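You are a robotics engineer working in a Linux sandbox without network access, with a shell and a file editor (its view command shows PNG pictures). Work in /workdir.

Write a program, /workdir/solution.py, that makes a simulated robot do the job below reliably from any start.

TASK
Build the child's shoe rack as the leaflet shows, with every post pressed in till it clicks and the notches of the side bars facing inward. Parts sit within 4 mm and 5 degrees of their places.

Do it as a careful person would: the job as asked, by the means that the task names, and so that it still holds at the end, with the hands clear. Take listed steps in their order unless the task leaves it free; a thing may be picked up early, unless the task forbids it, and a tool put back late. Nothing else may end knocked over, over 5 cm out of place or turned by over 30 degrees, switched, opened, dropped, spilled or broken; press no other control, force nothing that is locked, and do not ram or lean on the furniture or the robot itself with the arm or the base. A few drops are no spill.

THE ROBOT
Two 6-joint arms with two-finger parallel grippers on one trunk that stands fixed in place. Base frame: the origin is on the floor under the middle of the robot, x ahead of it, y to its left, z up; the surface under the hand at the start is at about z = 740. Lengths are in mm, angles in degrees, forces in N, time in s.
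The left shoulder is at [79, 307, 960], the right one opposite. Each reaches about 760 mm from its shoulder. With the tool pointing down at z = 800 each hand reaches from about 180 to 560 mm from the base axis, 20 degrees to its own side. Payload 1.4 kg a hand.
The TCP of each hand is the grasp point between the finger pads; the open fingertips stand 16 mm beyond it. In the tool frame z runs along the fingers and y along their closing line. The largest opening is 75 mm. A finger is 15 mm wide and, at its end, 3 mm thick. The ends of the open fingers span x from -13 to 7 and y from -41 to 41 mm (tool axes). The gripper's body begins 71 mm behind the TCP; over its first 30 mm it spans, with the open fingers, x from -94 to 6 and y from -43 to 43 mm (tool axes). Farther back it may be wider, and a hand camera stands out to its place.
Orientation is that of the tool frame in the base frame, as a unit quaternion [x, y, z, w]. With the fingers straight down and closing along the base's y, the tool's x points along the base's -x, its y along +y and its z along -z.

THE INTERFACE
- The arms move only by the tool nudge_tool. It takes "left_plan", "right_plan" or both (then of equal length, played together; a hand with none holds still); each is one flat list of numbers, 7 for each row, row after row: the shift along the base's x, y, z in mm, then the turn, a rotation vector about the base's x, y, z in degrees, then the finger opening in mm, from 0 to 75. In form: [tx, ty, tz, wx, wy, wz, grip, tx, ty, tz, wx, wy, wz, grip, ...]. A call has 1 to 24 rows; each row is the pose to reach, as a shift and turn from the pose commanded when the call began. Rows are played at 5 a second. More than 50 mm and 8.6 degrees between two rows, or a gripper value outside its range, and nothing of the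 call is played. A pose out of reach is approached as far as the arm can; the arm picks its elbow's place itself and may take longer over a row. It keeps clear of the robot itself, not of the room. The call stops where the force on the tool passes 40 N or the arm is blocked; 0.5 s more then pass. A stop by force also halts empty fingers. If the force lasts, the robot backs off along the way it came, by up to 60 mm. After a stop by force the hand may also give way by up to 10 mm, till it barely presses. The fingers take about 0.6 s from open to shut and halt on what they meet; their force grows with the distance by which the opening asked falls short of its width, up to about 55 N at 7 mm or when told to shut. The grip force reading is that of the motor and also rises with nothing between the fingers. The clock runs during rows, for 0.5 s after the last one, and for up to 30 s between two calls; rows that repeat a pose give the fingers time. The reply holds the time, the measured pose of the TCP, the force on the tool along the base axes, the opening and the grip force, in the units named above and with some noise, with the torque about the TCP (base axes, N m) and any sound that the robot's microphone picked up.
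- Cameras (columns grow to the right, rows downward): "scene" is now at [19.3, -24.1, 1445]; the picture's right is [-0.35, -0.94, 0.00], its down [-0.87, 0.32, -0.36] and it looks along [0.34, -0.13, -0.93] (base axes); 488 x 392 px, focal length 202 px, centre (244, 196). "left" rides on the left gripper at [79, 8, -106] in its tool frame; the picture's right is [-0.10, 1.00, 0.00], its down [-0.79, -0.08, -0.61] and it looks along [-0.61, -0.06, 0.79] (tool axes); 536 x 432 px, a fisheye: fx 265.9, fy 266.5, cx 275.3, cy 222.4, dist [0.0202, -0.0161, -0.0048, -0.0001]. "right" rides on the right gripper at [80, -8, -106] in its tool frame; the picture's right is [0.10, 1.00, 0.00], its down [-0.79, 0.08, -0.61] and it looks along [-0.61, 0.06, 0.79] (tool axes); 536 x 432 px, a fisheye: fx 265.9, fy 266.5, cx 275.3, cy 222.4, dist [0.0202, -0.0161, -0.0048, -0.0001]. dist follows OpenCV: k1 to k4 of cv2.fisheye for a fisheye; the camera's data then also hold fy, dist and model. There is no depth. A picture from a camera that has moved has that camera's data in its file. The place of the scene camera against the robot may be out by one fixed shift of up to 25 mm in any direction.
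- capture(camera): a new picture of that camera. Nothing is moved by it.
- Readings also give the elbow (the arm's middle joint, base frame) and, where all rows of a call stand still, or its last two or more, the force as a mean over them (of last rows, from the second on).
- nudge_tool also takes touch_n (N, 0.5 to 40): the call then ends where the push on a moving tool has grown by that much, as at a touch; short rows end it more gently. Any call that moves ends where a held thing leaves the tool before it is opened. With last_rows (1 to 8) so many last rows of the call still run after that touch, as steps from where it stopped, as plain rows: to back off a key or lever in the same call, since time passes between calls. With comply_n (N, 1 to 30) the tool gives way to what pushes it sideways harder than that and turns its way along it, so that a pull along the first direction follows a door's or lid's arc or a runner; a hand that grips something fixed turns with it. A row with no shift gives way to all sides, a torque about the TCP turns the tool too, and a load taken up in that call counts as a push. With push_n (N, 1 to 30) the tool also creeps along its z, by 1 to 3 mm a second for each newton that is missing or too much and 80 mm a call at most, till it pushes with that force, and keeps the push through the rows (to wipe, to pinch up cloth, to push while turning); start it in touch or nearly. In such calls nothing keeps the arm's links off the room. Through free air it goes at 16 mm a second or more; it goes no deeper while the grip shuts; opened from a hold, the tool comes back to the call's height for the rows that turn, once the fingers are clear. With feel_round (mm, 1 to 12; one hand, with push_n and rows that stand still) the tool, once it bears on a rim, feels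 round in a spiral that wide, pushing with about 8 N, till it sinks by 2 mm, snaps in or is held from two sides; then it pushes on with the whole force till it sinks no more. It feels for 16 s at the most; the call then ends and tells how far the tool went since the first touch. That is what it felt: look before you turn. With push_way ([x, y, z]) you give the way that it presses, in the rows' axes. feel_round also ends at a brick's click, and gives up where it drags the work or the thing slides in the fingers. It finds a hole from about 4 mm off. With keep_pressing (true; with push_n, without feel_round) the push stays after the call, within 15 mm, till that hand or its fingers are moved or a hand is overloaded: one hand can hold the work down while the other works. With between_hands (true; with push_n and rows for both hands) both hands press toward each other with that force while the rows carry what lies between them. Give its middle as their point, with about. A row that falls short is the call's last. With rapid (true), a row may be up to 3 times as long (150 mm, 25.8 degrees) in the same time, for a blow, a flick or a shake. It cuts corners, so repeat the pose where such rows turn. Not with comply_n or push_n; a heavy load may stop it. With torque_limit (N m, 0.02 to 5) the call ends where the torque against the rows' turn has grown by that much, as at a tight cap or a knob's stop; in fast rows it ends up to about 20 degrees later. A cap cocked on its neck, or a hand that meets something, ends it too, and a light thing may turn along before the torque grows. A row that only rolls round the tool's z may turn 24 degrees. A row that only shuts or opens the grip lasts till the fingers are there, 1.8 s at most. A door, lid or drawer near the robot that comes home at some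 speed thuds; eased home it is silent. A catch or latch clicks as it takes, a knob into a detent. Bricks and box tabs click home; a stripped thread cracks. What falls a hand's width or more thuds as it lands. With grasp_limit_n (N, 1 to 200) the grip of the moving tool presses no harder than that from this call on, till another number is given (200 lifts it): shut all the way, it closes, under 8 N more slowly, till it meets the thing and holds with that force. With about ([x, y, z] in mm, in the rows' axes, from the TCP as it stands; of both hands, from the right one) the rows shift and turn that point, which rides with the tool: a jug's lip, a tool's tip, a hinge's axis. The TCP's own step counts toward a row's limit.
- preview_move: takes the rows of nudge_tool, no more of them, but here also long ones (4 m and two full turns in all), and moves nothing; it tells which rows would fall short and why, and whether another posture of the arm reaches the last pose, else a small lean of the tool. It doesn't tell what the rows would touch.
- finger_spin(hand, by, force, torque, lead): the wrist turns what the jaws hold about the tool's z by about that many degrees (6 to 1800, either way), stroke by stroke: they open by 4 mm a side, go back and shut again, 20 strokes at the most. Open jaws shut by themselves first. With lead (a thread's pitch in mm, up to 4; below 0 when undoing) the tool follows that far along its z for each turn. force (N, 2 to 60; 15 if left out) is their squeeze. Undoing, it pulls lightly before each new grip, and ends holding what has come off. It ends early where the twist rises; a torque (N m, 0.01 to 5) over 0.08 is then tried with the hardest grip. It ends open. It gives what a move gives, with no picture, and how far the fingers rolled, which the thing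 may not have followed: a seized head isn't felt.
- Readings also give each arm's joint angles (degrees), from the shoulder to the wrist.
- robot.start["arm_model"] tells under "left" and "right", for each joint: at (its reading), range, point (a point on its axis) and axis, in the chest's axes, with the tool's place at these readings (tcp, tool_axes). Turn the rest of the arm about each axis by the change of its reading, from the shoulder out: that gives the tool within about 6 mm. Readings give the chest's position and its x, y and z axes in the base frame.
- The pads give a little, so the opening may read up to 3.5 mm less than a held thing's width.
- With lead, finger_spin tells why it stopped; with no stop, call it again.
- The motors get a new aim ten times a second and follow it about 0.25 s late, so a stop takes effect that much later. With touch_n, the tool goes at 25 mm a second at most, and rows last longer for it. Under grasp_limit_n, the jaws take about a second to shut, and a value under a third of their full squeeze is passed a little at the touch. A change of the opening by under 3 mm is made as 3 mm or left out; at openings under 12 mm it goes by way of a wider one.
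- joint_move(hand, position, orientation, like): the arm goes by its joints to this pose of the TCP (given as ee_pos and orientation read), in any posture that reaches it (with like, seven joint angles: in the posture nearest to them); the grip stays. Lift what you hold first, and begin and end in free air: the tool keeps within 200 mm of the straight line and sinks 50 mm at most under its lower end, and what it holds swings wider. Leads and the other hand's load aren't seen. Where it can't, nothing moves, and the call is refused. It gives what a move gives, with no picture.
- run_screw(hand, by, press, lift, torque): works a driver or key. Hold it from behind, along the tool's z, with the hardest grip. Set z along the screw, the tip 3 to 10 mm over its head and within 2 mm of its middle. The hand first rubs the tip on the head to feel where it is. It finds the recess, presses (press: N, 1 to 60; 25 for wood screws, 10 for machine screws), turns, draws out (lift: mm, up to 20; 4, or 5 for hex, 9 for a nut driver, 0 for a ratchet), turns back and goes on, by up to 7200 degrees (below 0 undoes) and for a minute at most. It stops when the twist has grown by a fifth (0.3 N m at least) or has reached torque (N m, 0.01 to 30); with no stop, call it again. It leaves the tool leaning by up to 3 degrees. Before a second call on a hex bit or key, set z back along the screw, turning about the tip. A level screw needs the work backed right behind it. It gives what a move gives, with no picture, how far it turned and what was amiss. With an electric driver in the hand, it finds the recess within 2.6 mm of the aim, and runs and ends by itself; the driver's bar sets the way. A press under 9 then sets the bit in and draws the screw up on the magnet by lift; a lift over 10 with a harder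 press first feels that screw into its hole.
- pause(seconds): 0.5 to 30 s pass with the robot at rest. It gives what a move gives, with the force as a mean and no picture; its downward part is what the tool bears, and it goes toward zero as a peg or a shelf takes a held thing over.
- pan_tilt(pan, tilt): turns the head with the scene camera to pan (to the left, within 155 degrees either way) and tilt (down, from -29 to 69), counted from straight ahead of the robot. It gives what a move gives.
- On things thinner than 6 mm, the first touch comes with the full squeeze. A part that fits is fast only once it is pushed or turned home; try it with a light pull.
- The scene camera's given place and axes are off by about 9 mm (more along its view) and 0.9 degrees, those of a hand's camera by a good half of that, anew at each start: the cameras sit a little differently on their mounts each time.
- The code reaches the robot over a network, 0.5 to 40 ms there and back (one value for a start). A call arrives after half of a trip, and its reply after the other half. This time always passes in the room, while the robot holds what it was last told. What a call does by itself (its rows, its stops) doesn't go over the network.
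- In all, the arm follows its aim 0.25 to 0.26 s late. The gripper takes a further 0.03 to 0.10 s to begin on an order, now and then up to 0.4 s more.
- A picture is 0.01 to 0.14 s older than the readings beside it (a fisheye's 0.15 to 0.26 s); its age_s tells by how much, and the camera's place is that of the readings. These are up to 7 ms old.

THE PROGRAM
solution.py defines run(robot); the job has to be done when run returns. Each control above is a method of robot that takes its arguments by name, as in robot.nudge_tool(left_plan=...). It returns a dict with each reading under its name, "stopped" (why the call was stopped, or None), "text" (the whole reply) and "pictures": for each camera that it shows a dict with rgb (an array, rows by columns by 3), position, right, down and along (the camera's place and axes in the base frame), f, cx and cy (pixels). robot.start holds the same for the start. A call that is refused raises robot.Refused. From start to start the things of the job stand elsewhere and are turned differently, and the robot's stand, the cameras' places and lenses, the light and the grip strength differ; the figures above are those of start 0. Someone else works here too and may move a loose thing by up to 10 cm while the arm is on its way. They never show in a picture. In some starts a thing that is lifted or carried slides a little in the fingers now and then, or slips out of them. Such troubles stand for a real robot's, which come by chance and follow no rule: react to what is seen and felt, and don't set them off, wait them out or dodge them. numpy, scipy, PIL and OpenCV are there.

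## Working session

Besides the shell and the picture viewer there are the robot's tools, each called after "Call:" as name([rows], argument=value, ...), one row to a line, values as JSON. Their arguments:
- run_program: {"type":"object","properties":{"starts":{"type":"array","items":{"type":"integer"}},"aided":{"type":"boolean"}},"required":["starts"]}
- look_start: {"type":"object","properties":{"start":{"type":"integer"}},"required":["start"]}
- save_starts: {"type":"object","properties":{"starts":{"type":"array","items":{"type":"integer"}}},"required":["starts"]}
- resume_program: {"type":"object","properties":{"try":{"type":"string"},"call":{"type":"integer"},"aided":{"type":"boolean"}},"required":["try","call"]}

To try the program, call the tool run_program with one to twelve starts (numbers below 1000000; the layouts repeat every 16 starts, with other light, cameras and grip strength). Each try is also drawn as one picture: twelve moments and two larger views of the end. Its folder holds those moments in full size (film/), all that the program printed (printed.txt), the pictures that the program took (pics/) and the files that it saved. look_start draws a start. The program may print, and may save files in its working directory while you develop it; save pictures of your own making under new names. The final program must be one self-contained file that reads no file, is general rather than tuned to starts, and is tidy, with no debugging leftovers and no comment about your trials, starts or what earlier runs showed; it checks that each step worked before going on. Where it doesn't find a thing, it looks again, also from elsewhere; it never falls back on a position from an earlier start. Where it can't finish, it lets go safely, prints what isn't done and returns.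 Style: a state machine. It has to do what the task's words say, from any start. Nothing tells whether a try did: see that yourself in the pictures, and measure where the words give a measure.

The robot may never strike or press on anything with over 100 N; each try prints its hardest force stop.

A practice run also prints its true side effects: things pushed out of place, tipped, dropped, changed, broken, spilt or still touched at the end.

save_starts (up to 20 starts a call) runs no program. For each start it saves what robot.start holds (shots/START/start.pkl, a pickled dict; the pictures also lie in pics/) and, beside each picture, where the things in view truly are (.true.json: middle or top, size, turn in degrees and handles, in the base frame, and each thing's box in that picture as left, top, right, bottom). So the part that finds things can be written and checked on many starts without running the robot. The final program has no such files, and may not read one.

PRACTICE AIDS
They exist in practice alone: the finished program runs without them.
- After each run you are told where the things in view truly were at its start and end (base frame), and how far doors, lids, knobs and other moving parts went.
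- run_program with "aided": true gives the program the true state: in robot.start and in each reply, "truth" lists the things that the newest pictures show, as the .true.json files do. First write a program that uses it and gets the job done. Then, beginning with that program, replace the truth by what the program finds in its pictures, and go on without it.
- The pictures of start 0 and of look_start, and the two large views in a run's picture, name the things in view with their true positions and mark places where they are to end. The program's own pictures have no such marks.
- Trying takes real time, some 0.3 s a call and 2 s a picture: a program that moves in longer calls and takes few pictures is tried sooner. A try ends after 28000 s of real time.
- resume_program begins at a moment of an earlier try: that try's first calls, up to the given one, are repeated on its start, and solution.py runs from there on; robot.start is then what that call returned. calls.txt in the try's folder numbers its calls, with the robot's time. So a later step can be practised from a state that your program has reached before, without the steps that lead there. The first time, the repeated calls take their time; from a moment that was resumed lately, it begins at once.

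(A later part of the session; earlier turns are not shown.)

```bash
cd /workdir; cat src/f_arm.py src/c_belief.py
```

```text
# ---------------------------------------------------------------- driving an arm

class Arm:
    """One soft arm. Each joint stops short of its aim by a band of friction, and each call blurs the aim a little.

    A small Kalman filter keeps track of the aim's error (a twist), the bands' widths and their middles.
    """

    STIFFNESS = np.array([80, 80, 80, 10, 10, 10]) * 1000.0
    FRICTION = np.array([0.3, 0.45, 1.05, 1.3, 1.0, 0.75]) * DEG
    PLAY_TAKEN = np.array([0.15, 0.6, 0.5, 0.6, 0.5, 0.4]) * DEG
    LEAST_RUN = np.array([0.4, 0.8, 0.8, 1, 1, 1]) * DEG
    RUN_UP = 18.0

    def __init__(self, robot, hand, belief, arms):
        self.robot, self.hand, self.belief, self.arms = robot, hand, belief, arms
        self.kin = belief.kin[hand]
        self.friction, self.middle = self.FRICTION.copy(), np.zeros(6)
        self.P = np.diag(np.r_[np.zeros(6), 0.25 * self.FRICTION, 0.12 * self.FRICTION] ** 2)
        self.sides, self.opening, self.clicks, self.creeping = np.ones(6), WIDE, 0, False
        self.read(robot.start)
        self.restart()
        belief.moved(hand, self.q, np.zeros(6), self.width)

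    def read(self, reply):
        """Takes the joint angles, sharpened by the finer reading of the tool's pose."""
        q = np.array(reply[self.hand + "_joint angles"])[JOINTS] * DEG
        T = pose(Rotation.from_quat(reply[self.hand + "_orientation"]).as_matrix(), reply[self.hand + "_ee_pos"])
        weights = np.array([10, 10, 10, 1000, 1000, 1000.0])
        A = self.kin.jacobian(q, T[:3, 3]) * weights[:, None]
        miss = weights * between(self.kin.forward(q), T)
        self.q = q + np.linalg.solve(A.T @ A + np.eye(6) / (0.03 * DEG) ** 2, A.T @ miss)
        self.width = reply[self.hand + "_grip_width"]

    def take_clicks(self):
        clicks, self.clicks = self.clicks, 0
        return clicks

    def restart(self):
        """After a stop, and at the start, the arm aims at about where it is."""
        self.aim = self.q.copy()
        self.P[:6, :6] += spread(6, 1.5)

    # From the wanted readings to the aims.

    def band(self, q):
        return self.friction + np.eye(6)[1] * 0.085 * DEG * abs(self.kin.weight_torque(q)[1])

    def bend(self, q, point, force):
        """How far the joints give when the tool exerts a force at a point."""
        return force @ self.kin.jacobian(q, point)[:3] / self.STIFFNESS

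    def rest(self, q):
        """The aim that keeps the joints at q in the middle of their bands."""
        load = self.belief.held(self.hand)
        if not load:
            return q + self.middle
        return q + self.middle + self.bend(q, (self.kin.forward(q) @ load.pose)[:3, 3], load.kind.weight * UP)

    def aim_for(self, q, sides):
        return self.rest(q) + sides * self.band(q)

    def reading_for(self, q, sides):
        """The readings at which the joints truly stand at q."""
        if not np.isfinite(q).all():
            raise Trouble("a pose is out of reach")
        return q - self.belief.joint_error(self.hand, q, sides)

    def direction(self, start, end):
        """The side toward which each joint goes; one that hardly moves keeps its side."""
        return np.where(np.abs(end - start) > 0.12 * DEG, np.sign(end - start), self.sides)

    # Playing them.

    def play(self, aims, blur=None):
        """Moves through the aims. With blur, how exactly a joint ends at its band's edge, the filter learns from it."""
        began, aims = self.q, np.clip(aims, *(self.kin.limits + [0.5 * DEG, -0.5 * DEG]).T)
        rows = [row for start, end in zip([self.aim, *aims], aims) for row in self.steps(start, end)]
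        for i in range(0, len(rows), 24):
            self.send(rows[i:i + 24])
        if blur:
            self.learn(began, rows, blur)
        self.belief.moved(self.hand, self.q, self.lean(), self.width)

    def steps(self, start, end):
        """The fewest even steps from one aim to another that a row may take."""
        for count in itertools.count(int(np.abs(end - start).max() / DEG / 7) + 1):
            rows = np.linspace(start, end, count + 1)
            T = self.kin.forward(rows)
            turns = norm(logm(T[1:, :3, :3] @ np.swapaxes(T[:-1, :3, :3], 1, 2)))
            if norm(np.diff(T[:, :3, 3], axis=0)).max() < 40 and turns.max() < 7.5 * DEG:
                return rows[1:]

    def lean(self):
        return np.clip((self.aim - self.rest(self.q)) / self.PLAY_TAKEN, -1, 1)

    def send(self, rows):
        here = self.kin.forward(self.aim)
        plan = [np.r_[between(here, T) / [1, 1, 1, DEG, DEG, DEG], self.opening] for T in self.kin.forward(np.array(rows))]
        plan = {self.hand + "_plan": np.ravel(plan).tolist()}
        try:
            if np.abs(np.array(rows) - self.aim).max() > 15 * DEG and "short" in self.robot.preview_move(**plan)["text"]:
                raise NoWay("the robot would not follow the way")
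            reply = self.robot.nudge_tool(**plan)
        except self.robot.Refused as refusal:
            raise Trouble(f"a move was refused: {refusal}") from refusal
        self.aim, self.creeping = rows[-1], True
        self.P[:6, :6] += spread(0.35, 0.08)
        self.heed(reply)

    def wait(self):
        """An arm goes on creeping for a moment after a move, and a picture is older than its readings."""
        if any(arm.creeping for arm in self.arms.values()):
            self.heed(self.robot.pause(seconds=0.5))
        for arm in self.arms.values():
            arm.creeping = False

    def heed(self, reply):
        self.clicks += sum(len(re.findall("snap|click", line)) for line in reply["text"].splitlines() if "heard" in line)
        for arm in self.arms.values():
            arm.read(reply)
            if reply["stopped"] and arm is not self:
                arm.restart()
            self.belief.moved(arm.hand, arm.q, self.belief.lean[arm.hand], arm.width)
        if reply["stopped"] or "out of reach" in reply["text"]:
            self.restart()
            raise Trouble(reply["stopped"] or "a move fell short")

    def learn(self, q, rows, blur):
        """Compares how far the joints lag behind their aim with what was expected."""
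        band, offset, run = self.band(self.q), self.rest(self.q) - self.q, np.zeros(6)
        for aim in rows:
            step = np.clip(q, aim - offset - band, aim - offset + band) - q
            q, run = q + step, np.where(step * run < 0, 0, run) + step
        lag = self.aim - offset - self.q
        driven = (np.abs(run) > 0.25 * DEG) & ((self.aim - offset - q) * np.sign(run) > 0.9 * band)
        sides = np.where(driven, np.sign(run), np.sign(lag) * (np.abs(lag) > band))
        surprise = np.where(sides != 0, lag - sides * band, 0)
        T = self.kin.forward(self.q)
        J = self.kin.jacobian(self.q, T[:3, 3])
        J = np.linalg.inv(np.vstack([J[:3], T[:3, :3].T @ J[3:]]))
        if np.abs(surprise).max() > 1.5 * DEG:
            self.P[:6, :6] += spread(15, 4)
        H = np.hstack([-J, np.diag(sides), np.eye(6)])
        noise = J @ spread(0.45, 0.05) @ J.T + np.diag(np.where(sides != 0, blur * self.FRICTION, 10 * DEG) ** 2)
        gain = self.P @ H.T @ np.linalg.inv(H @ self.P @ H.T + noise)
        step = gain @ surprise
        self.P -= gain @ H @ self.P
        self.P[6:, 6:] += np.diag(np.tile(0.015 * self.FRICTION, 2) ** 2)
        self.aim = self.aim + J @ step[:6]
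        self.friction, self.middle = self.friction + step[6:12], self.middle + step[12:]

    # Kinds of move.

    def leg(self, start, goal):
        """Aims for a quick move from one true posture to another."""
        self.sides = self.direction(start, goal)
        first, last = (self.aim_for(self.reading_for(q, self.sides), self.sides) for q in (start, goal))
        return [first + 0.1 * (last - first), last, last]

    def legs(self, postures):
        postures = [self.belief.angles(self.hand), *postures]
        return [aim for start, goal in zip(postures, postures[1:]) for aim in self.leg(start, goal)]

    def travel(self, postures):
        aims = self.legs(postures)
        self.play(aims + aims[-1:], 0.3)

    def settle(self, T, way, vias=()):
        """Comes to rest exactly at T: each joint makes its last run from a known side, as for going on along the way."""
        goal, before = self.kin.inverse(np.array([T, shifted(T, -self.RUN_UP * way)]))
        sides = self.direction(before, goal)
        lead = sides * np.maximum(np.abs(np.nan_to_num(goal - before)), self.LEAST_RUN)
        end = self.reading_for(goal, sides)
        aims = self.legs([*vias, goal - lead])[:-2]
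        aims += [self.aim_for(end - lead, self.sides)] * 2
        self.sides = sides
        self.play(aims + [self.aim_for(end - k * lead, sides) for k in (2 / 3, 1 / 3, 0, 0, 0)], 0.08)

    def glide(self, T, way, length, step=8.0, blur=None):
        """Goes in a straight line along the way, for the given length, to T."""
        left = np.linspace(length, 0, int(length / step) + 2)
        postures = self.kin.inverse(np.array([shifted(T, -d * way) for d in left]))
        sides = self.sides = self.direction(postures[0], postures[-1])
        aims = []
        for q in postures[1:]:
            q = self.reading_for(q, sides)
            aims.append(np.where((q - self.q) * sides > 0.03 * DEG, self.aim_for(q, sides), self.aim_for(self.q, 0.6 * sides)))
        self.play(aims + aims[-1:], blur)

    def withdraw(self, way, length):
        """Backs off in a straight line, as far as the arm reaches; once more if it has stayed well short."""
        start, lengths = self.belief.tool(self.hand), np.linspace(0, length, 7)
        reached = self.kin.margin(self.kin.inverse(np.array([shifted(start, d * way) for d in lengths])), 9) > 0
        length = lengths[np.cumprod(reached).sum() - 1] * reached[0]
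        for _ in range(2):
            left = length - between(start, self.belief.tool(self.hand))[:3] @ way
            if left > 10:
                self.glide(shifted(start, length * way), way, left, 12, 0.3)

    def shove(self, T):
        """Makes for T, and leans on whatever holds the hand back."""
        first, last, _ = self.legs([self.kin.inverse(T)])
        self.play([*np.linspace(first, last, 4), last])

    def press(self, q, point, force):
        """Pushes straight down at a point, from the readings q at which the push is nil."""
        bend, band = self.bend(q, point, -force * UP), self.band(q)
        aim = q + self.middle + bend + np.clip(2 * bend / band, -1, 1) * band
        self.play([self.aim + k * (aim - self.aim) for k in (0.25, 0.5, 0.75, 1, 1, 1)])

    def relax(self, q):
        aim = q + self.middle
        self.play([self.aim + k * (aim - self.aim) for k in (1 / 3, 2 / 3, 1, 1)])

    def grip(self, opening):
        self.opening = opening
        self.play([self.aim] * 2)
        if self.width < opening - 6:
            self.play([self.aim] * 4)
# ---------------------------------------------------------------- what is believed about the arms and the things

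class Thing:
    """One thing of the kit. Its pose is None while it is not found, and counts from the tool while it is held."""

    def __init__(self, kind, slot):
        self.kind, self.slot = kind, slot
        self.pose = self.hand = self.base = None
        self.built = False
        self.side = 0.0
        self.seen = self.misses = 0


class Belief:
    """A Kalman filter over the errors of both arms' joints, the cameras' mounts and the poses of the things.

    A joint truly stands at its reading plus an offset, its play, its sag under the arm's weight and a slow drift.
    """

    PLAY = np.array([0.22, 0.16, 0.1, 0.08, 0.12, 0.1]) * DEG
    SAG = np.array([0, 0.1, 0.1, 0.5, 0.5, 0]) * DEG
    USUAL_TORQUE = np.array([0, 7, 5.5, 0.5, 0, 0])
    DRIFT = np.array([0.12, 0.12, 0.15, 0.15, 0.15, 0.15]) * DEG

    def __init__(self, start):
        self.kin = {hand: Kinematics(start, hand) for hand in HANDS}
        self.joints = {"left": slice(0, 24), "right": slice(24, 48)}
        self.lenses = {"left": slice(48, 54), "right": slice(54, 60), "scene": slice(60, 66)}
        self.things = [Thing(kind, slice(66 + 6 * i, 72 + 6 * i)) for i, kind in enumerate(KIT)]
        self.shelf = self.things[0]
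        self.size = self.things[-1].slot.stop
        self.P = np.zeros((self.size, self.size))
        self.errors = {hand: np.r_[np.zeros(6), self.PLAY, self.SAG, np.zeros(6)] for hand in HANDS}
        self.mounts = dict(MOUNTS, scene=np.eye(4))
        self.q, self.lean, self.opening = {}, {}, {}
        for hand in HANDS:
            deviations = np.r_[np.full(6, 1.8 * DEG), np.full(6, 0.06 * DEG), 0.7 * self.SAG, self.DRIFT]
            self.P[self.joints[hand], self.joints[hand]] = np.diag(deviations ** 2)
            self.P[self.lenses[hand], self.lenses[hand]] = spread([2.5, 2.5, 7], 0.35)

    def of(self, *kinds):
        return [t for t in self.things if t.kind in kinds]

    def known(self):
        return [t for t in self.things if t.pose is not None]

    def held(self, hand):
        return next((t for t in self.things if t.hand == hand), None)

    def group(self, thing):
        """The thing and all that stands in it."""
        return [thing] + [t for t in self.known() if t.base is thing]

    # The arms.

    def moved(self, hand, q, lean, opening):
        """Takes new joint readings, and the side (-1 to 1) toward which each joint was last driven."""
        if hand in self.q:
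            keep = np.exp(-norm(q - self.q[hand]) / (60 * DEG))
            drift = np.arange(self.size)[self.joints[hand]][18:]
            self.errors[hand][18:] *= keep
            self.P[drift] *= keep
            self.P[:, drift] *= keep
            self.P[drift, drift] += (1.02 - keep ** 2) * self.DRIFT ** 2 + (0.04 * DEG * (lean - self.lean[hand])) ** 2
        self.q[hand], self.lean[hand], self.opening[hand] = q, lean, opening

    def jolt(self, hand, size=1.0):
        """The arm is bent by a touch, or springs back from one."""
        drift = np.arange(self.size)[self.joints[hand]][18:]
        self.P[drift, drift] += (size * self.DRIFT) ** 2

    def distrust(self, hand):
        offsets = np.arange(self.size)[self.joints[hand]][:6]
        self.P[offsets, offsets] += (0.8 * DEG) ** 2

    def head_at(self, T):
        slot = self.lenses["scene"]
        self.mounts["scene"], self.P[slot], self.P[:, slot] = T, 0, 0
        self.P[slot, slot] = spread(16, 0.7)

    def error_terms(self, hand, q, lean):
        sag = self.kin[hand].weight_torque(q) - self.USUAL_TORQUE
        return np.hstack([np.eye(6), np.diag(-lean), np.diag(sag), np.eye(6)])

    def joint_error(self, hand, q, lean):
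        return self.error_terms(hand, q, lean) @ self.errors[hand]

    def angles(self, hand):
        return self.q[hand] + self.joint_error(hand, self.q[hand], self.lean[hand])

    def tool(self, hand):
        return self.kin[hand].forward(self.angles(hand))

    def arm(self, hand):
        return arm_balls(self.kin[hand], self.angles(hand), self.opening[hand])[0]

    # Poses, and how they move (as twists in the base frame) with the filter's state.

    def camera(self, name):
        return self.tool(name) @ self.mounts[name] if name in HANDS else self.mounts[name]

    def where(self, thing):
        return self.tool(thing.hand) @ thing.pose if thing.hand else thing.pose

    def hand_moves(self, hand):
        moves = np.zeros((6, self.size))
        if hand in HANDS:
            terms = self.error_terms(hand, self.q[hand], self.lean[hand])
            moves[:, self.joints[hand]] = self.kin[hand].jacobian(self.angles(hand), np.zeros(3)) @ terms
        return moves

    def camera_moves(self, name):
        moves = self.hand_moves(name)
        moves[:, self.lenses[name]] = adjoint(self.camera(name))
        return moves

    def thing_moves(self, thing):
        moves = self.hand_moves(thing.hand)
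        moves[:, thing.slot] = adjoint(self.where(thing))
        return moves

    def doubt(self, thing, moves):
        """Covariance of the thing's pose, in its own axes, against something that moves as given."""
        A = adjoint(inv(self.where(thing))) @ (self.thing_moves(thing) - moves)
        return A @ self.P @ A.T

    # Measurements.

    def observe(self, residual, information, slope):
        """Weighs in a cost r' H r / 2 + slope' r; residual() gives the twist r and its derivative by the state."""
        total = np.zeros(self.size)
        for _ in range(3):
            r, A = residual()
            PA = self.P @ A.T
            gain = PA @ np.linalg.inv(np.eye(6) + information @ A @ PA)
            step = -gain @ (information @ (r - A @ total) + slope) - total
            total += step
            for hand in HANDS:
                self.errors[hand] += step[self.joints[hand]]
            for name, slot in self.lenses.items():
                self.mounts[name] = self.mounts[name] @ twist(step[slot])
            for thing in self.known():
                thing.pose = thing.pose @ twist(step[thing.slot])
            if np.abs(A @ step)[:3].max() < 1.5 and np.abs(A @ step)[3:].max() < 0.5 * DEG:
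                break
        self.P -= gain @ information @ PA.T
        self.P = (self.P + self.P.T) / 2

    def observe_thing(self, name, thing, fit):
        def residual():
            T = self.where(thing)
            moves = self.thing_moves(thing) - self.camera_moves(name)
            return local(self.camera(name) @ fit.pose, T), adjoint(inv(T)) @ moves
        self.observe(residual, fit.information, fit.slope)

    def observe_mount(self, hand, mount, information, slope):
        self.observe(lambda: (local(mount, self.mounts[hand]), np.eye(self.size)[self.lenses[hand]]), information, slope)

    # Things that are moved.

    def derive(self, thing, A, noise):
        """From now on the thing's error is A times the state, plus noise."""
        rows = A @ self.P
        self.P[thing.slot], self.P[:, thing.slot] = rows, rows.T
        self.P[thing.slot, thing.slot] = rows @ A.T + noise

    def put(self, thing, T, noise, base=None):
        """Sets a thing, with all that stands in it, down at T: by itself or fixed to a base."""
        riders = [(rider, inv(thing.pose) @ rider.pose) for rider in self.group(thing)[1:]]
        thing.pose, thing.hand, thing.base, thing.misses = T, None, base, 0
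        moves = self.thing_moves(base) if base else np.zeros((6, self.size))
        self.derive(thing, adjoint(inv(T)) @ moves, noise)
        for rider, seat in riders:
            self.put(rider, T @ seat, SEATED, thing)

    def loosen(self, thing, frame, covariance):
        """The thing, with all that stands in it, may have moved by a twist in the axes of the frame."""
        A = np.zeros((self.size, 6))
        for member in self.group(thing):
            A[member.slot] = adjoint(inv(self.where(member)) @ frame)
        self.P += A @ covariance @ A.T

    def unsettle(self, thing, size=1.0):
        """Allows for a thing having slid: between the jaws if it is held, else on what it stands on."""
        if thing.hand:
            frame, doubt = self.tool(thing.hand), spread([3, 0.2, 3], [0.3, 3, 0.3])
            doubt += carried(spread([0, 0, 4], 0), np.eye(4), frame)
        else:
            frame, doubt = at(*thing.pose[:3, 3]), spread([2, 2, 0.02], [0.01, 0.01, 150 / thing.kind.length])
        self.loosen(thing, frame, doubt * size ** 2)

    def hand_to(self, thing, hand):
        """The thing stays where it is, and rides with the hand (or, for None, with nothing) from now on."""
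        T = self.where(thing)
        self.derive(thing, adjoint(inv(T)) @ (self.thing_moves(thing) - self.hand_moves(hand)), 0)
        thing.pose, thing.hand, thing.base = inv(self.tool(hand)) @ T if hand else T, hand, None

    def clamp(self, thing):
        """The jaws have centred the held thing and laid it against their faces."""
        R, y = thing.pose[:3, :3], np.array([0, 1.0, 0])
        if thing.kind.round:
            T = aligned(R[:, 2], unit(R[:, 2] * [1, 0, 1])) @ thing.pose
        else:
            face = R[:, 0] if abs(R[1, 0]) > abs(R[1, 2]) else R[:, 2]
            T = aligned(face, np.sign(face[1]) * y) @ thing.pose
        thing.pose = shifted(T, -y * apply(T, thing.kind.shape.ball[:3])[1])
        A = adjoint(thing.pose)
        free = np.linalg.solve(A, np.diag([1, 0, 1, 0, 1, 0]) @ A)
        noise = carried(spread([1, 0.25, 1], [0.3, 1.5, 0.3]), np.eye(4), thing.pose)
        self.derive(thing, free @ np.eye(self.size)[thing.slot], noise)

    def turn_round(self, thing):
        """A bar's notches are on its other side."""
        thing.pose = thing.pose @ turn("z", 180)
        self.derive(thing, adjoint(turn("z", 180)) @ np.eye(self.size)[thing.slot], 0)

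    def lose(self, thing):
        thing.pose = thing.hand = thing.base = None
        thing.built, thing.side, thing.misses = False, 0.0, 0
```

```bash
cd /workdir; cat src/e_room.py; sed -n 1,260p src/b_shapes.py | sed -n '150,260p'; sed -n 255,272p src/d_sight.py
```

```text
# ---------------------------------------------------------------- keeping clear

class Room:
    """What the arms must keep clear of, and ways round it."""

    FAR, ENOUGH = 45.0, 18.0

    def __init__(self, belief):
        self.belief = belief
        self.window, self.leaflet_end = 560.0, 0.0
        self.low = self.high = None
        self.filled, self.gone = (), ()
        self.random = np.random.default_rng(1)

    @contextlib.contextmanager
    def foreseen(self, filled, gone):
        """For a while, some seats count as filled and the loose things of some kinds as gone."""
        self.filled, self.gone = filled, gone
        try:
            yield
        finally:
            self.filled, self.gone = (), ()

    def obstacles(self, ignore):
        things = [t for t in self.belief.known() if not (t in ignore or t.hand or t.kind in self.gone and not t.built)]
        return [(t.kind, t.pose) for t in things] + [(s.kind, self.belief.shelf.pose @ s.pose) for s in self.filled]

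    def take_stock(self):
        """Only the part of the table on which the kit lies is taken to be free of other things."""
        points = np.vstack([apply(t.pose, t.kind.shape.points)[:, :2] for t in self.belief.known() if not t.hand]
                           + ([] if self.low is None else [[self.low, self.high]]))
        self.low, self.high = points.min(0), points.max(0)

    @staticmethod
    def trunk(P):
        """Distance from the robot's mast and from the plate that bears its arms."""
        beyond = np.stack([P[..., 0] - 160, P[..., 2] - 860], -1)
        return np.minimum(norm(np.maximum(beyond, 0)) + np.minimum(beyond.max(-1), 0), norm(P[..., :2]) - 70)

    def walls(self, P):
        """Distance from the table, the window, the leaflet and the robot's trunk."""
        x, y, height = P[..., 0], P[..., 1], P[..., 2] - TABLE
        leaflet = np.maximum(self.window - LEAFLET_LEAN * (1 - height / LEAFLET_HEIGHT) - x, y - self.leaflet_end)
        return np.min([height, self.window - x, leaflet, self.trunk(P)], 0)

    def unknown(self, P):
        """Distance from where other things may stand about."""
        y, height = P[..., 1], P[..., 2] - TABLE
        if self.low is None:
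            return height - 135
        beyond = np.maximum(y - self.high[1], self.low[1] - y)
        return np.minimum(np.maximum(28 - beyond, height - 70), np.maximum(150 - beyond, height - 215))

    def distance(self, balls, ignore=()):
        """Distance of each ball from the room and from the things that no hand holds, up to FAR."""
        flat = balls.reshape(-1, 4)
        centres, radii = flat[:, :3], flat[:, 3]
        unknown = self.unknown(centres) - radii
        gaps = np.minimum(self.walls(centres), np.maximum(unknown, 3 + 0.06 * unknown) + radii)
        low = np.flatnonzero(centres[:, 2] - radii < TABLE + 270 + self.FAR)
        lows, highs = (centres[low] + k * (radii[low, None] + self.FAR) for k in (-1, 1))
        for kind, T in self.obstacles(ignore):
            corners = apply(T, kind.shape.corners)
            near = low[np.all((highs > corners.min(0)) & (lows < corners.max(0)), 1)]
            if len(near):
                gaps[near] = np.minimum(gaps[near], kind.solid.distance(apply(inv(T), centres[near])))
        return np.minimum(gaps - radii, self.FAR).reshape(balls.shape[:-1])

    def body(self, hand, q, opening, load=None):
        """The balls of an arm and of its load, each grown by the room that it is to be given."""
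        kin = self.belief.kin[hand]
        balls, room = arm_balls(kin, q, opening)
        balls[..., 3] += room
        if load:
            balls = np.concatenate([moved_balls(kin.forward(q) @ load.pose, load.kind.balls), balls], -2)
        return balls

    def own_gap(self, balls):
        """How far the hand of an arm's body is from the trunk and from that arm's shoulder."""
        hand = balls[..., :-LINK_BALLS, :]
        return np.minimum(ball_gaps(hand, balls[..., -3:, :]) + 20, np.min(self.trunk(hand[..., :3]) - hand[..., 3], -1))

    def clearance(self, hand, q, opening, load=None, ignore=(), alone=False):
        """The least distance of the arm from anything, for an array of postures."""
        balls = self.body(hand, q, opening, load)
        gaps = self.distance(balls[..., :-UPPER_ARM, :], ignore).min(-1)
        gaps = np.minimum(gaps, self.own_gap(balls))
        if not alone:
            belief, other = self.belief, OTHER[hand]
            load = belief.held(other)
            others = self.body(other, belief.angles(other), belief.opening[other], None if load in ignore else load)
            gaps = np.minimum(gaps, ball_gaps(balls, others))
        return gaps

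    def stops(self, kin, ends, count):
        """Postures that a way between two ends may pass: above and about the ends, and high up between them."""
        random, T = self.random, kin.forward(ends)
        back = unit((kin.points[0] - T[:, :3, 3]) * [1, 1, 0])
        rise, pull = random.uniform([10, -0.2], [240, 0.7], (count, 2, 2)).T
        aside = random.normal(0, 1, (count, 2, 3)) * [1, 1, 0] * random.uniform(0, 90, (count, 2, 1))
        raised = kin.inverse(shifted(np.array([T] * count), rise.T[..., None] * (UP + pull.T[..., None] * back) + aside))
        turned_about = raised + random.normal(0, 1, raised.shape) * random.uniform(0, 25 * DEG, (count, 2, 1))
        hubs = ends[0] + random.uniform(-0.2, 1.2, (2 * count, 6)) * (ends[1] - ends[0]) + random.normal(0, 12 * DEG, (2 * count, 6))
        hubs[:count, 1:3] = random.uniform([-15, 55], [30, 110], (count, 2)) * DEG
        lines = kin.inverse(np.array([shifted(T, d * (UP + k * back)) for d in range(40, 300, 40) for k in (0, 0.5)]))
        stops = np.vstack([lines.reshape(-1, 6), raised.reshape(-1, 6), turned_about.reshape(-1, 6), hubs])
        stops = stops[kin.margin(stops) > 4]
        _, y, z = kin.forward(stops)[:, :3, 3].T
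        return stops[(np.abs(y) < 560) & (z < 1330)]

    def route(self, hand, goal, opening):
        """Postures that lead from where the arm is to the goal, clear of everything; None if there are none.

        The shortest way over a net of stops is tested leg by leg, and each leg that is not free is struck out.
        """
        kin, load = self.belief.kin[hand], self.belief.held(hand)
        ends = np.array([self.belief.angles(hand), goal])
        tight = self.clearance(hand, ends, opening, load)

        def apart(a, b):
            return norm((a[:, None] - b) * [1.5, 1.5, 1, 0.7, 0.7, 0.6]) / DEG + 1e-3

        def free(q, allowance):
            needed = np.minimum((tight + 0.7 * apart(q, ends)).min(1) - 3, self.ENOUGH - allowance)
            return self.clearance(hand, q, opening, load) > needed

        for count, longest, allowance in ((12, 500, 0), (50, 110, 0), (100, 80, 8), (150, 80, 14)):
            stops = self.stops(kin, ends, count)
            stops = np.vstack([ends, stops[free(stops, allowance)]])
            lengths = apart(stops, stops)
            costs, tested = np.where(lengths < longest, lengths + 15, 0), set()
            while len(tested) < 100 + 6 * count:
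                before, way = dijkstra(costs, indices=1, return_predecessors=True)[1], [0]
                while way[-1] > 1 or len(way) == 1:
                    way.append(before[way[-1]])
                if way[-1] != 1:
                    break
                for i, j in set(zip(way, way[1:])) - tested:
                    tested |= {(i, j), (j, i)}
                    if not free(np.linspace(stops[i], stops[j], int(lengths[i, j] / 1.8) + 2), allowance).all():
                        costs[i, j] = costs[j, i] = 0
                        break
                else:
                    return list(stops[way[1:-1]])
        return None


def bar_shape(capped):
    """A side bar along y; its notches open upward and toward +x."""
    cuts = [-61] + [y + d for y in (-NOTCH_PITCH, 0, NOTCH_PITCH) for d in (-7.25, 7.25)] + [61]
    boxes = [(-9.2, 9.2, -61, 61, 8.4, 19), (-9.2, -6, -61, 61, 19, 33.7)]
    boxes += [(-6, 9.2, y0, y1, 19, 33.7) for y0, y1 in zip(cuts[::2], cuts[1::2])]
    ends = (-SOCKET_Y, SOCKET_Y)
    if capped:
        return Shape(boxes, [(0, y, 0, 31.5, 12.5) for y in ends], [(0, y, 30, 12.9, 8.4) for y in ends], step=3)
    return Shape(boxes, [(0, y, 0, 40, 12.5) for y in ends], holes=[(0, y, 40, 11) for y in ends], step=3)


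def shelf_shape():
    boxes = [(x - 9, x + 9, -62.5, 62.5, 4.5, 19.5) for x in (-SOCKET_X, SOCKET_X)]
    boxes += [(-150, 150, y - 11.5, y + 11.5, 11.5, 17.5) for y in np.arange(-1.5, 2) * 32.1]
    return Shape(boxes, [(x, y, 7, 26, 13) for x, y in SOCKETS], holes=[(x, y, 26, 11) for x, y in SOCKETS], step=7)


def holder_shape():
    boxes = [(x - 10, x + 10, -118, 118, 0, 12) for x in (-110, 110)] + [(-100, 100, -12, 12, 0, 7.4)]
    boxes += [(x - 10, x + 10, y - 2.9, y + 2.9, 12, 17.8) for x in (-110, 110) for y in np.r_[GROOVES - 9.6, GROOVES + 9.6]]
    return Shape(boxes, step=7)


def bar_rests(height):
    lying = [at(0, 0, 12.5) @ turn("z", -90) @ turn("y", roll) @ at(0, 0, -height / 2) for roll in (90, -90)]
    return [turn("z", -90)] + lying


SHELF = Kind("shelf", shelf_shape(), "teal", "x", [np.eye(4)])
BLOCK = Kind("post block", Shape([(-46.3, 46.3, -100, 100, 0, 30)], step=6), "wood", "y", [turn("z", -90)])
HOLDER = Kind("rail holder", holder_shape(), "wood", "x", [np.eye(4)],
              footprint=[(-110, 0, 10, 118), (110, 0, 10, 118), (0, 0, 100, 12)],
              solid=Shape([(-120, -100, -118, 118, 0, 18), (100, 120, -118, 118, 0, 18), (-100, 100, -12, 12, 0, 7.4)]))
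POST = Kind("post", Rod(8, 118), "black", "z", [at(0, 0, 8) @ turn("y", 90)], 16, 0.25)
RAIL = Kind("rail", Rod(6, 320), "silver", "z", [at(0, 0, 6) @ turn("y", 90)], 12, 0.6)
MIDDLE_BAR = Kind("middle bar", bar_shape(False), "teal", "y", bar_rests(40), 18.4, 0.4)
TOP_BAR = Kind("top bar", bar_shape(True), "orange", "y", bar_rests(38), 18.4, 0.4)
BARS = (MIDDLE_BAR, TOP_BAR)
KIT = [SHELF, BLOCK, HOLDER] + [POST] * 8 + [MIDDLE_BAR] * 2 + [TOP_BAR] * 2 + [RAIL] * 6
SEATED = spread(0.3, 0.3)
STORES = {BLOCK: (POST, [at(x, y, POST_MIDDLE) for x in (-25, 25) for y in (-75, -25, 25, 75)], spread([0.4, 0.4, 0.3], 0.6)),
          HOLDER: (RAIL, [at(0, y, 18) @ turn("y", 90) for y in GROOVES], spread([0.2, 0.5, 0.5], 0.1))}


# ---------------------------------------------------------------- the robot's own shape

MOUNTS = {"left": pose(expm(np.radians([-28.44, -31.35, 91.78])), [78.85, 7.82, -105.57]),
          "right": pose(expm(np.radians([-30.6, -27.74, 81.11])), [79.26, -7.82, -106.42])}
FINGER = np.array([  # z, thickness, bevel of the inner face, x of the back edge
    [-71, 10, 3, -50], [-45, 22, 2.9, -50], [-42, 20.24, 2.78, -47.77], [-32, 16.14, 2.15, -40.6],
    [-20, 11.09, 1.43, -32.88], [-9, 6.84, 0.8, -26.06], [-2, 5.71, 0.31, -21.54], [6, 4.24, 0.05, -15.89],
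    [13, 3.13, 0.11, -9.23], [16, 2.79, 0, -6.4]])
FINGER_FRONT = 5.7
WIDE = 75.0


def finger_at(z):
    return [np.interp(z, FINGER[:, 0], FINGER[:, i]) for i in (1, 2, 3)]


def finger_edges():
    """The three edges of each wide open finger that its camera sees."""
    z = np.r_[15.5, 15, 14, np.arange(13, -42, -1.5)]
    thickness, bevel, back = finger_at(z)
    front = FINGER_FRONT + 0 * z
    return np.array([np.c_[x, side * (WIDE / 2 + y), z] for side in (-1, 1)
                     for x, y in ((front, thickness), (front, bevel), (back, 0 * z))])


@functools.lru_cache(maxsize=None)
def hand_balls(opening):
    """Balls (x, y, z, r) in tool axes that fill the hand, and the room that each is to be given."""
    balls = []
    for side, z in itertools.product((-1, 1), (14.4, 7, -2, -11, -21, -33, -46, -61)):
        thickness, _, back = finger_at(z)
        r = thickness / 2 + 0.2
        balls += [(x, side * (opening + thickness) / 2, z, r, max(0, -z / 12))
                  for x in np.linspace(back + r, FINGER_FRONT - r, 3)]
    balls += [(x, y, -86, 17, 8) for x in (-79, -56, -32, -9) for y in (-28, 0, 28)]
    balls += [(-44, 0, z, 36, 12) for z in (-125, -160, -195)]
    balls += [(15, 0, -112, 12, 8), (40, 0, -120, 12, 8), (65, 0, -126, 12, 8), (86, 0, -115, 21, 8)]
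    return np.array(balls)[:, :4], np.array(balls)[:, 4]


def moved_balls(T, balls):
    centres = apply(T, balls[:, :3])
    return np.concatenate([centres, np.broadcast_to(balls[:, 3:], centres.shape[:-1] + (1,))], -1)


def ball_gaps(a, b):
    """The least gap between two sets of balls."""
    squares = np.sum(a[..., None, :3] ** 2, -1) + np.sum(b[..., None, :, :3] ** 2, -1)
    squares = squares - 2 * a[..., :3] @ np.swapaxes(b[..., :3], -1, -2)
    return (np.sqrt(np.maximum(squares, 0)) - a[..., 3:] - b[..., None, :, 3]).min((-2, -1))


LINK_BALLS, UPPER_ARM = 14, 7


def arm_balls(kin, q, opening):
    """The balls of the hand and then, from the wrist to the foot, those of the links; with their room."""
    points, axes = kin.joint_lines(q)
    shoulder, elbow, wrist, yaw = (points[..., i, :] for i in (1, 2, 3, 4))
    centres = [yaw, yaw - 35 * axes[..., 4, :]] + [wrist + k * (elbow - wrist) for k in (0, 0.2, 0.4, 0.6, 0.8)]
    centres += [elbow + k * (shoulder - elbow) for k in (0, 0.2, 0.4, 0.6, 0.8, 1)] + [shoulder - 40 * UP]
    radii = np.array([42, 38, 44, 40, 45, 50, 55, 55, 45, 42, 42, 42, 50, 50.0])
    links = np.concatenate([np.stack(centres, -2), np.broadcast_to(radii[:, None], q.shape[:-1] + (LINK_BALLS, 1))], -1)
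    balls, room = hand_balls(round(opening))
    return np.concatenate([moved_balls(kin.forward(q), balls), links], -2), np.r_[room, [15] * LINK_BALLS]
            unsure = np.linalg.inv(prior + (J.T @ J / len(J) if H is None else H / 20))
            reach = np.clip(1.5 + 1.5 * np.sqrt(np.sum(J @ unsure * J, 1)), 2, 18)
            offset, found = view.edges(uv, normal, kind.colour, reach)
            x, away = np.zeros(9), np.r_[local(start, X), 0, 0, 0]
            for scale in (2, 1, 0.5, 0, 0):
                residual = offset - J @ x
                weight = found * 4 * min(1, 80 / len(uv)) / (1 + (residual / (0.7 + scale * reach / 3)) ** 2) ** 2
                H = J.T @ (weight[:, None] * J)
                x = np.linalg.solve(H + prior, J.T @ (weight * offset) - prior @ away)
            X = X @ twist(x[:6])
        residual = offset - J @ x
        information = H[:6, :6] - H[:6, 6:] @ np.linalg.solve((H + prior)[6:, 6:], H[6:, :6])
        floor = spread(1.2, 4) if own else spread(0.2, 0.4 / norm(np.ptp(points, axis=0)) / DEG)
        floor = carried(floor, at(*points.mean(0)), np.eye(4)) * max(1, norm(apply(X, points).mean(0)) / view.focal[0]) ** 2
        blunt = np.linalg.inv(np.eye(6) + information @ floor)
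        share = np.mean(found & (np.abs(residual) < 1.2))
        return Fit(X, blunt @ information, -blunt @ J[:, :6].T @ (weight * residual), share, len(J))
```

```bash
cd /workdir; cat dev/ed.py dev/trace.py; ls runs | tail -12; for s in 6 7 9 14; do echo "== $s"; cat runs/022_start$s/printed.txt | cut -c1-160 | head -30; done
```

```text
def sub(path,*pairs):
    path='/workdir/'+path; s=open(path).read()
    for a,b in zip(pairs[::2],pairs[1::2]):
        if isinstance(a,tuple):
            i=s.index(a[0]); j=s.index(a[1],i); s=s[:i]+b+s[j:]
        else:
            assert s.count(a)==1,(s.count(a),a); s=s.replace(a,b)
    open(path,'w').write(s)
np.set_printoptions(precision=1, suppress=True, linewidth=200)
NAMES = {'rail holder': HOLDER, 'bottom shelf': SHELF, 'rack post': POST, 'rack rail': RAIL, 'middle side bar': MIDDLE_BAR, 'top side bar': TOP_BAR}
LOG = open('trace.txt', 'w', buffering=1)
def log(*a): print(*a, file=LOG)
TIMES = collections.Counter()
class Proxy:
    def __init__(s, robot): s.robot, s.start, s.Refused, s.n, s.last, s.truth = robot, robot.start, robot.Refused, 0, None, None
    def __getattr__(s, name):
        def call(**kw):
            s.n += 1; t0 = time.time()
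            r = getattr(s.robot, name)(**kw); TIMES[name] += time.time() - t0; TIMES[name + ' n'] += 1
            if r.get('truth'): s.truth = r['truth']
            if name == 'capture': s.last = r
            elif name == 'preview_move':
                if 'every row' not in r['text']: log('      PREVIEW', r['text'])
            else:
                ex = [l for l in r['text'].split('\n') if not l.startswith(('left_', 'right_', 'chest', 'head', 't:', 'truth')) and 'joints allow' not in l]
                h = next((h for h in HANDS if h + '_plan' in kw), None)
                if h: log('      #%d t=%.0f' % (s.n, r['t']), h, len(kw[h + '_plan']) // 7, 'rows', np.array(r[h + '_ee_pos']), 'F', np.array(r[h + '_contact_force']), 'w', r[h + '_grip_width'], ' | '.join(ex)[:400])
            return r
        return call
def overlay(sight, view, fits, s=1.5):
    b = sight.belief; img = cv2.resize((255 * (view.rgb / 255) ** .8)[:, :, ::-1].astype(np.uint8), None, fx=s, fy=s, interpolation=cv2.INTER_CUBIC)
    for t in b.known():
        X = inv(b.camera(view.name)) @ b.where(t); P, o = sight.outline(view, t.kind, X, sight.surroundings(view.name, [t]))
        for u in (view.pixels(apply(X, P)) + .5) * s - .5: cv2.circle(img, tuple(np.round(u * 16).astype(int)), 10, (255, 0, 255), -1, cv2.LINE_AA, 4)
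        if t.kind in BARS:
            u = (view.pixels(apply(X, [[0, 0, 34], [22, 0, 34]])) * s).astype(int); cv2.line(img, tuple(u[0]), tuple(u[1]), (0, 255, 255), 1)
        if fits.get(t) and len(P):
            u = (view.pixels(apply(X, P.mean(0))) * s).astype(int); cv2.putText(img, '%d' % (100 * fits[t].share), tuple(u), 0, .45, (0, 255, 0), 1)
    return img
def truth_errors(job):
    b, out = job.belief, []
    def mid(t): return apply(b.where(t), t.kind.shape.ball[:3] * (t.kind is not SHELF) + [0, 0, 13 * (t.kind is SHELF)])
    for t in [b.shelf] + ([job.move.part] if job.move else []) + ([b.things[2]] if job.seat.kind is RAIL else []):
        c = [np.array(x['centre']) for x in job.robot.truth or [] if NAMES.get(x['name']) is t.kind]
        if t.pose is not None and c: d = min((mid(t) - x for x in c), key=norm); out.append(f'{t.kind.name} {d}')
    return '; '.join(out)
FITS = {}
_follow, _look, _press, _hover = Sight.follow, Job.look, Arm.press, Job.hover
def follow(s, view, t):
    FITS[t] = f = _follow(s, view, t); return f
def look(s, hand):
    n = s.robot.n + 1; FITS.clear(); dump_obj(s, f'snaps/look{n:03d}.pkl'); t0 = time.process_time()
    v = _look(s, hand); b = s.belief
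    log(f'    look #{n} {hand} {time.process_time() - t0:.1f}s known {len(b.known())}', ' '.join(f'{t.kind.name[:2]}{b.things.index(t)}:{f.share * 100:.0f}/{f.count}' for t, f in FITS.items() if f), '|', truth_errors(s))
    p = s.move and s.move.part
    if p and p.hand and s.move.action == 'fit': log('       misfit', s.misfit(p, b.shelf.pose @ s.seat.pose).ravel(), 'unsure %.2f' % s.unsure(p))
    if s.robot.truth: pickle.dump(s.robot.truth, open(f'snaps/truth{n:03d}.pkl', 'wb'))
    if p and p.built and p is s.seat.part and p.kind in BARS: log('       seat misfit', s.misfit(p, b.shelf.pose @ s.seat.pose).ravel(), 'unsure z %.2f' % s.unsure(p, [2]))
    cv2.imwrite(f'over/{n:03d}.jpg', overlay(s.sight, v, FITS)); return v
def press(s, q, point, force): log('     press', force); _press(s, q, point, force)
def hover(s, place, *a):
    _hover(s, place, *a); log('       hovered', s.misfit(s.move.part, s.belief.shelf.pose @ place).ravel())
_bare, _height = Sight.bareness, Job.height
def bare(s, view, bar, rail, place):
    r = _bare(s, view, bar, rail, place); log('       bareness', apply(inv(s.belief.shelf.pose), place[:3, 3]), '%.2f' % r[0] if r else None); return r
def height(s):
    r = _height(s); log('       height %.1f' % r); return r
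Sight.bareness, Job.height = bare, height
Sight.follow, Job.look, Arm.press, Job.hover = follow, look, press, hover
def wrap(name, f):
    def state(s):
        m = s.move
        if name not in ('recover',) or True: dump_obj(s, f'snaps/state{s.robot.n:03d}_{name}.pkl')
        log(f'#{s.robot.n} {name}: {s.seat.name}', (m.hand, round(float(m.cost), 1), m.tool[:3, 3], m.tool[:3, 2]) if m and name in ('pick', 'fit', 'lay', 'hand_over', 'set_down') else '')
        try: return f(s)
        except Trouble as t: log('  TROUBLE', t); raise
    setattr(Job, name, state)
for _n in STATES: wrap(_n, getattr(Job, _n))
def run(robot):
    os.makedirs('snaps', exist_ok=True); os.makedirs('over', exist_ok=True); robot = Proxy(robot); t0 = time.time()
    if RESUME:
        job = load_obj(RESUME, robot); name = os.path.basename(RESUME); robot.n = int(name[5:8])
        st = pickle.load(open('/workdir/shots/0/start.pkl', 'rb')); job.planner.fields = Planner(job.belief, job.room, job.sight, st).fields
        job.run(name[9:-4])
    else: Job(robot).run()
    print('calls', robot.n, 'real', round(time.time() - t0), {k: round(v) for k, v in TIMES.items()})
021_start0
021_start2
021_start3
021_start5
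022_start1
022_start10
022_start14
022_start4
022_start6
022_start7
022_start8
022_start9
== 6
left top bar, fit: the top bar doesn't go in
left top bar, fit: the top bar doesn't go in
left top bar, fit: the top bar doesn't go in
left top bar, fit: the top bar doesn't go in
left top bar, fit: the top bar doesn't go in
left top bar, fit: the top bar doesn't go in
left top bar, fit: the top bar doesn't go in
left top bar, fit: the top bar doesn't go in
left top bar, fit: the top bar doesn't go in
left top bar, fit: the top bar doesn't go in
left top bar, fit: the top bar doesn't go in
Not done: left top bar, right top bar, upper far rail, upper middle rail, upper near rail
calls 707 real 2154 {'preview_move': 102, 'preview_move n': 93, 'nudge_tool': 1460, 'nudge_tool n': 348, 'capture': 242, 'capture n': 144, 'pause': 210, 'pause 
== 7
lower far left post, pick: the middle bar has slipped out of the fingers
right middle bar, choose: no hand can bring a middle bar there
right middle bar, choose: no hand can bring a middle bar there
right middle bar, choose: no hand can bring a middle bar there
right middle bar, choose: no hand can bring a middle bar there
right middle bar, choose: no hand can bring a middle bar there
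right middle bar, choose: no hand can bring a middle bar there
right middle bar, choose: no hand can bring a middle bar there
right middle bar, choose: no hand can bring a middle bar there
right middle bar, choose: no hand can bring a middle bar there
Not done: right middle bar, lower far rail, lower middle rail, lower near rail, upper far left post, upper far right post, upper near left post, upper near righ
calls 257 real 713 {'preview_move': 61, 'preview_move n': 48, 'nudge_tool': 415, 'nudge_tool n': 119, 'capture': 89, 'capture n': 48, 'pause': 60, 'pause n': 42
== 9
lower far left post, pick: the middle bar has been moved
lower far right post: stopped in row 7 (left hand): the arm was blocked; the commanded pose is now the measured one
lower middle rail, pick: the rail is not where it was
lower middle rail, pick: the rail is not where it was
lower middle rail, pick: the rail is not where it was
lower near rail, pick: the rail is not where it was
lower near rail, pick: the rail is not where it was
lower near rail, pick: the rail is not where it was
upper far right post, fit: the post or the shelf has moved
upper near right post: stopped in row 9 (left hand): the arm was blocked; the commanded pose is now the measured one
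right top bar, fit: the top bar doesn't go in
right top bar, fit: the top bar doesn't go in
upper middle rail, pick: the rail is not where it was
upper middle rail, pick: the rail is not where it was
The rack is built.
calls 715 real 2083 {'preview_move': 116, 'preview_move n': 106, 'nudge_tool': 1443, 'nudge_tool n': 364, 'capture': 217, 'capture n': 130, 'pause': 172, 'pause
== 14
lower far right post: stopped in row 7 (left hand): the arm was blocked; the commanded pose is now the measured one
lower middle rail, pick: the rail is not where it was
lower middle rail, pick: the rail is not where it was
lower near rail, pick: the rail is not where it was
lower near rail, pick: the rail is not where it was
lower near rail, pick: the rail is not where it was
lower near rail, pick: the rail is not where it was
lower near rail, pick: the rail is not where it was
right top bar, pick: the top bar is not where it was
left top bar, fit: the top bar doesn't go in
left top bar, fit: the top bar doesn't go in
left top bar, fit: the top bar doesn't go in
left top bar, fit: the top bar doesn't go in
left top bar, fit: the top bar doesn't go in
left top bar, fit: the top bar doesn't go in
left top bar, fit: the top bar doesn't go in
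left top bar, fit: the top bar doesn't go in
left top bar, fit: the top bar doesn't go in
left top bar, fit: the top bar doesn't go in
left top bar, fit: the top bar doesn't go in
Not done: left top bar, right top bar, upper far rail, upper middle rail, upper near rail
calls 823 real 2476 {'preview_move': 144, 'preview_move n': 116, 'nudge_tool': 1632, 'nudge_tool n': 393, 'capture': 281, 'capture n': 168, 'pause': 235, 'pause
```

```bash
cd /workdir; grep -n "fit: left top bar" runs/022_start6/trace.txt | head -3; awk '/fit: left top bar/{c++} c>=1 && c<=2' runs/022_start6/trace.txt | cut -c1-210 | head -60
```

```text
538:#474 fit: left top bar ('left', 0.2, array([499. , 203.9, 990.7]), array([ 0.5, -0. , -0.9]))
566:#494 fit: left top bar ('left', 1.2, array([497.6, 203.2, 990.6]), array([ 0.5, -0. , -0.9]))
595:#514 fit: left top bar ('left', 2.2, array([498.7, 202.7, 990.8]), array([ 0.5, -0. , -0.9]))
#474 fit: left top bar ('left', 0.2, array([499. , 203.9, 990.7]), array([ 0.5, -0. , -0.9]))
      #476 t=740 left 19 rows [ 494.7  213.1 1030.8] F [ 6.2 -1.   3.2] w 17.5 
    look #477 left 0.3s known 21 sh0:96/167 to13:85/54 po1:98/106 mi12:51/49 mi11:88/59 po9:81/56 po8:100/84 po4:50/31 ra20:89/22 ra2:38/16 | shelf [ 0.6 -6.9 -0.9]; top bar [ 6.1 -8.2 -0.9]
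       misfit [ -0.3   1.1 -43.1  -0.3   2.3 -42. ] unsure 1.51
      #480 t=746 right 16 rows [ 448.2  119.  1092.2] F [-4.8 -3.5 -3.1] w 74.7 
    look #481 right 0.3s known 21 to13:95/125 mi12:97/64 po1:100/43 po9:85/84 po10:114/84 | shelf [ 0.7 -7.2 -0.9]; top bar [ 7.1 -7.9 -0.2]
       misfit [ -0.1   1.4 -45.3  -0.2   0.7 -43.3] unsure 0.79
      #483 t=750 left 8 rows [ 494.9  214.2 1011.5] F [ 6.  -0.9  2.4] w 17.5 
       hovered [ -0.6  -0.6 -25.3  -0.6  -0.5 -24.7]
    look #484 left 0.4s known 21 sh0:83/222 to13:83/53 po1:95/106 mi12:24/49 mi11:82/57 po9:81/56 po10:76/20 po8:107/84 po4:41/29 ra20:89/15 ra2:47/19 | shelf [ 0.7 -7.2 -0.9]; top bar [ 6.1 -7.4  0. ]
       misfit [ -0.2  -0.7 -24.5  -0.2  -0.2 -24.5] unsure 1.02
    look #486 right 0.3s known 21 to13:92/124 mi12:99/70 po1:100/43 po9:84/84 po10:113/84 | shelf [ 0.7 -7.3 -0.9]; top bar [ 6.3 -7.2  0.6]
       misfit [ -0.5  -0.6 -25.5  -0.5  -0.8 -24.7] unsure 0.68
       hovered [ -0.5  -0.6 -25.5  -0.5  -0.8 -24.7]
      #487 t=754 left 7 rows [ 495.1  214.1 1000.1] F [ 2.9 -0.8  4.1] w 17.5 
    look #488 right 0.2s known 21 to13:92/123 po1:100/43 mi12:97/70 po9:82/72 po10:111/76 | shelf [ 0.4 -7.7 -0.9]; top bar [ 6.3 -6.4 -0.5]
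       misfit [ -0.2  -1.4 -12.1  -0.2  -2.6 -16. ] unsure 0.97
       height 14.1
      #490 t=756 left 3 rows [ 494.6  214.7 1017.9] F [-5.8  1.9 -3.6] w 17.5 
  TROUBLE the top bar doesn't go in
#490 recover: left top bar 
#490 choose: left top bar 
#490 review: left top bar 
      #492 t=760 right 17 rows [ 380.7 -114.1  931. ] F [0.  0.4 2. ] w 74.7 
    look #493 right 0.3s known 21 ra2:58/104 sh0:95/187 mi11:79/102 to14:100/138 po1:100/57 mi12:83/93 ra20:75/76 ra18:51/74 ra17:27/66 po6:80/59 po7:116/48 po4:78/53 po8:114/47 po5:100/64 po3:108/36 po9:112/47
       misfit [ -0.2  -2.6 -31.   -0.1  -2.1 -33.9] unsure 1.90
#494 choose: left top bar 
#494 carry: left top bar 
#494 fit: left top bar ('left', 1.2, array([497.6, 203.2, 990.6]), array([ 0.5, -0. , -0.9]))
      #495 t=764 left 9 rows [ 492.3  212.4 1031.7] F [ 4.9 -1.7  2.5] w 17.5 
    look #496 left 0.3s known 21 sh0:93/178 to13:81/53 po1:99/106 mi12:72/36 mi11:83/59 po9:77/55 po10:71/35 po8:106/84 po4:41/30 ra20:77/14 ra2:53/17 | shelf [ 1.6 -7.2 -0.9]; top bar [ 6.5 -7.2 -1.4]
       misfit [  2.9   1.7 -44.2   2.9   1.2 -43.9] unsure 1.47
      #499 t=770 right 18 rows [ 482.    74.6 1124.8] F [-7.2 -3.6 -4.2] w 74.7 
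    look #500 right 0.3s known 21 to13:85/130 po9:83/84 po10:103/75 po1:100/23 mi12:100/13 | shelf [ 1.5 -7.1 -0.9]; top bar [ 7.5 -7.5 -0.7]
       misfit [  1.6   2.  -44.9   1.6   1.7 -44.7] unsure 0.85
      #502 t=774 left 8 rows [ 493.7  212.6 1012.7] F [ 5.9 -1.1  1.9] w 17.5 
      #503 t=776 left 8 rows [ 494.2  212.9 1013.2] F [ 6.6 -0.2  2.8] w 17.5 
       hovered [ -0.3   0.9 -25.8  -0.3   0.8 -26.3]
    look #504 left 0.4s known 21 sh0:90/200 to13:83/53 po1:97/106 mi12:50/48 mi11:93/59 po9:78/52 po10:70/29 po8:107/84 po4:39/27 ra20:86/16 ra2:43/21 | shelf [ 1.5 -7.3 -0.9]; top bar [ 7.  -7.4 -0.8]
       misfit [  0.1   0.5 -25.3   0.1   0.6 -26.1] unsure 1.07
    look #506 right 0.3s known 21 to13:85/126 po9:83/84 po10:102/75 po1:100/23 mi12:100/12 | shelf [ 1.4 -7.3 -0.9]; top bar [ 7.2 -7.5 -0.6]
       misfit [ -0.2   0.6 -25.6  -0.2   0.7 -26.2] unsure 0.76
       hovered [ -0.2   0.6 -25.6  -0.2   0.7 -26.2]
      #507 t=780 left 7 rows [ 495.2  213.4 1000.1] F [ 4.  -1.5  4.9] w 17.5 
    look #508 right 0.3s known 21 to13:88/127 po9:78/72 po10:101/67 po1:100/23 mi12:100/12 | shelf [ 1.6 -7.1 -0.9]; top bar [ 7.3 -6.2 -1.1]
       misfit [ -0.2  -1.3 -11.7  -0.2  -1.4 -15.1] unsure 1.19
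       height 13.4
      #510 t=783 left 3 rows [ 495.9  213.8 1018.7] F [-4.8  1.8 -3.8] w 17.5 
  TROUBLE the top bar doesn't go in
#510 recover: left top bar 
#510 choose: left top bar 
#510 review: left top bar 
      #512 t=786 right 12 rows [ 348.4 -117.1 1026.5] F [3.6 1.4 2.2] w 74.7 
    look #513 right 0.3s known 21 ra2:78/72 sh0:86/224 mi11:97/92 po1:100/33 to14:100/138 mi12:75/76 ra20:84/79 po7:102/83 ra18:78/57 po6:68/55 ra17:87/49 po8:100/69 po4:50/47 po3:80/32 po5:94/61 po10:120/68 | 
       misfit [ -0.8  -2.8 -30.8  -0.7  -2.6 -34.1] unsure 2.02
#514 choose: left top bar 
#514 carry: left top bar 
```

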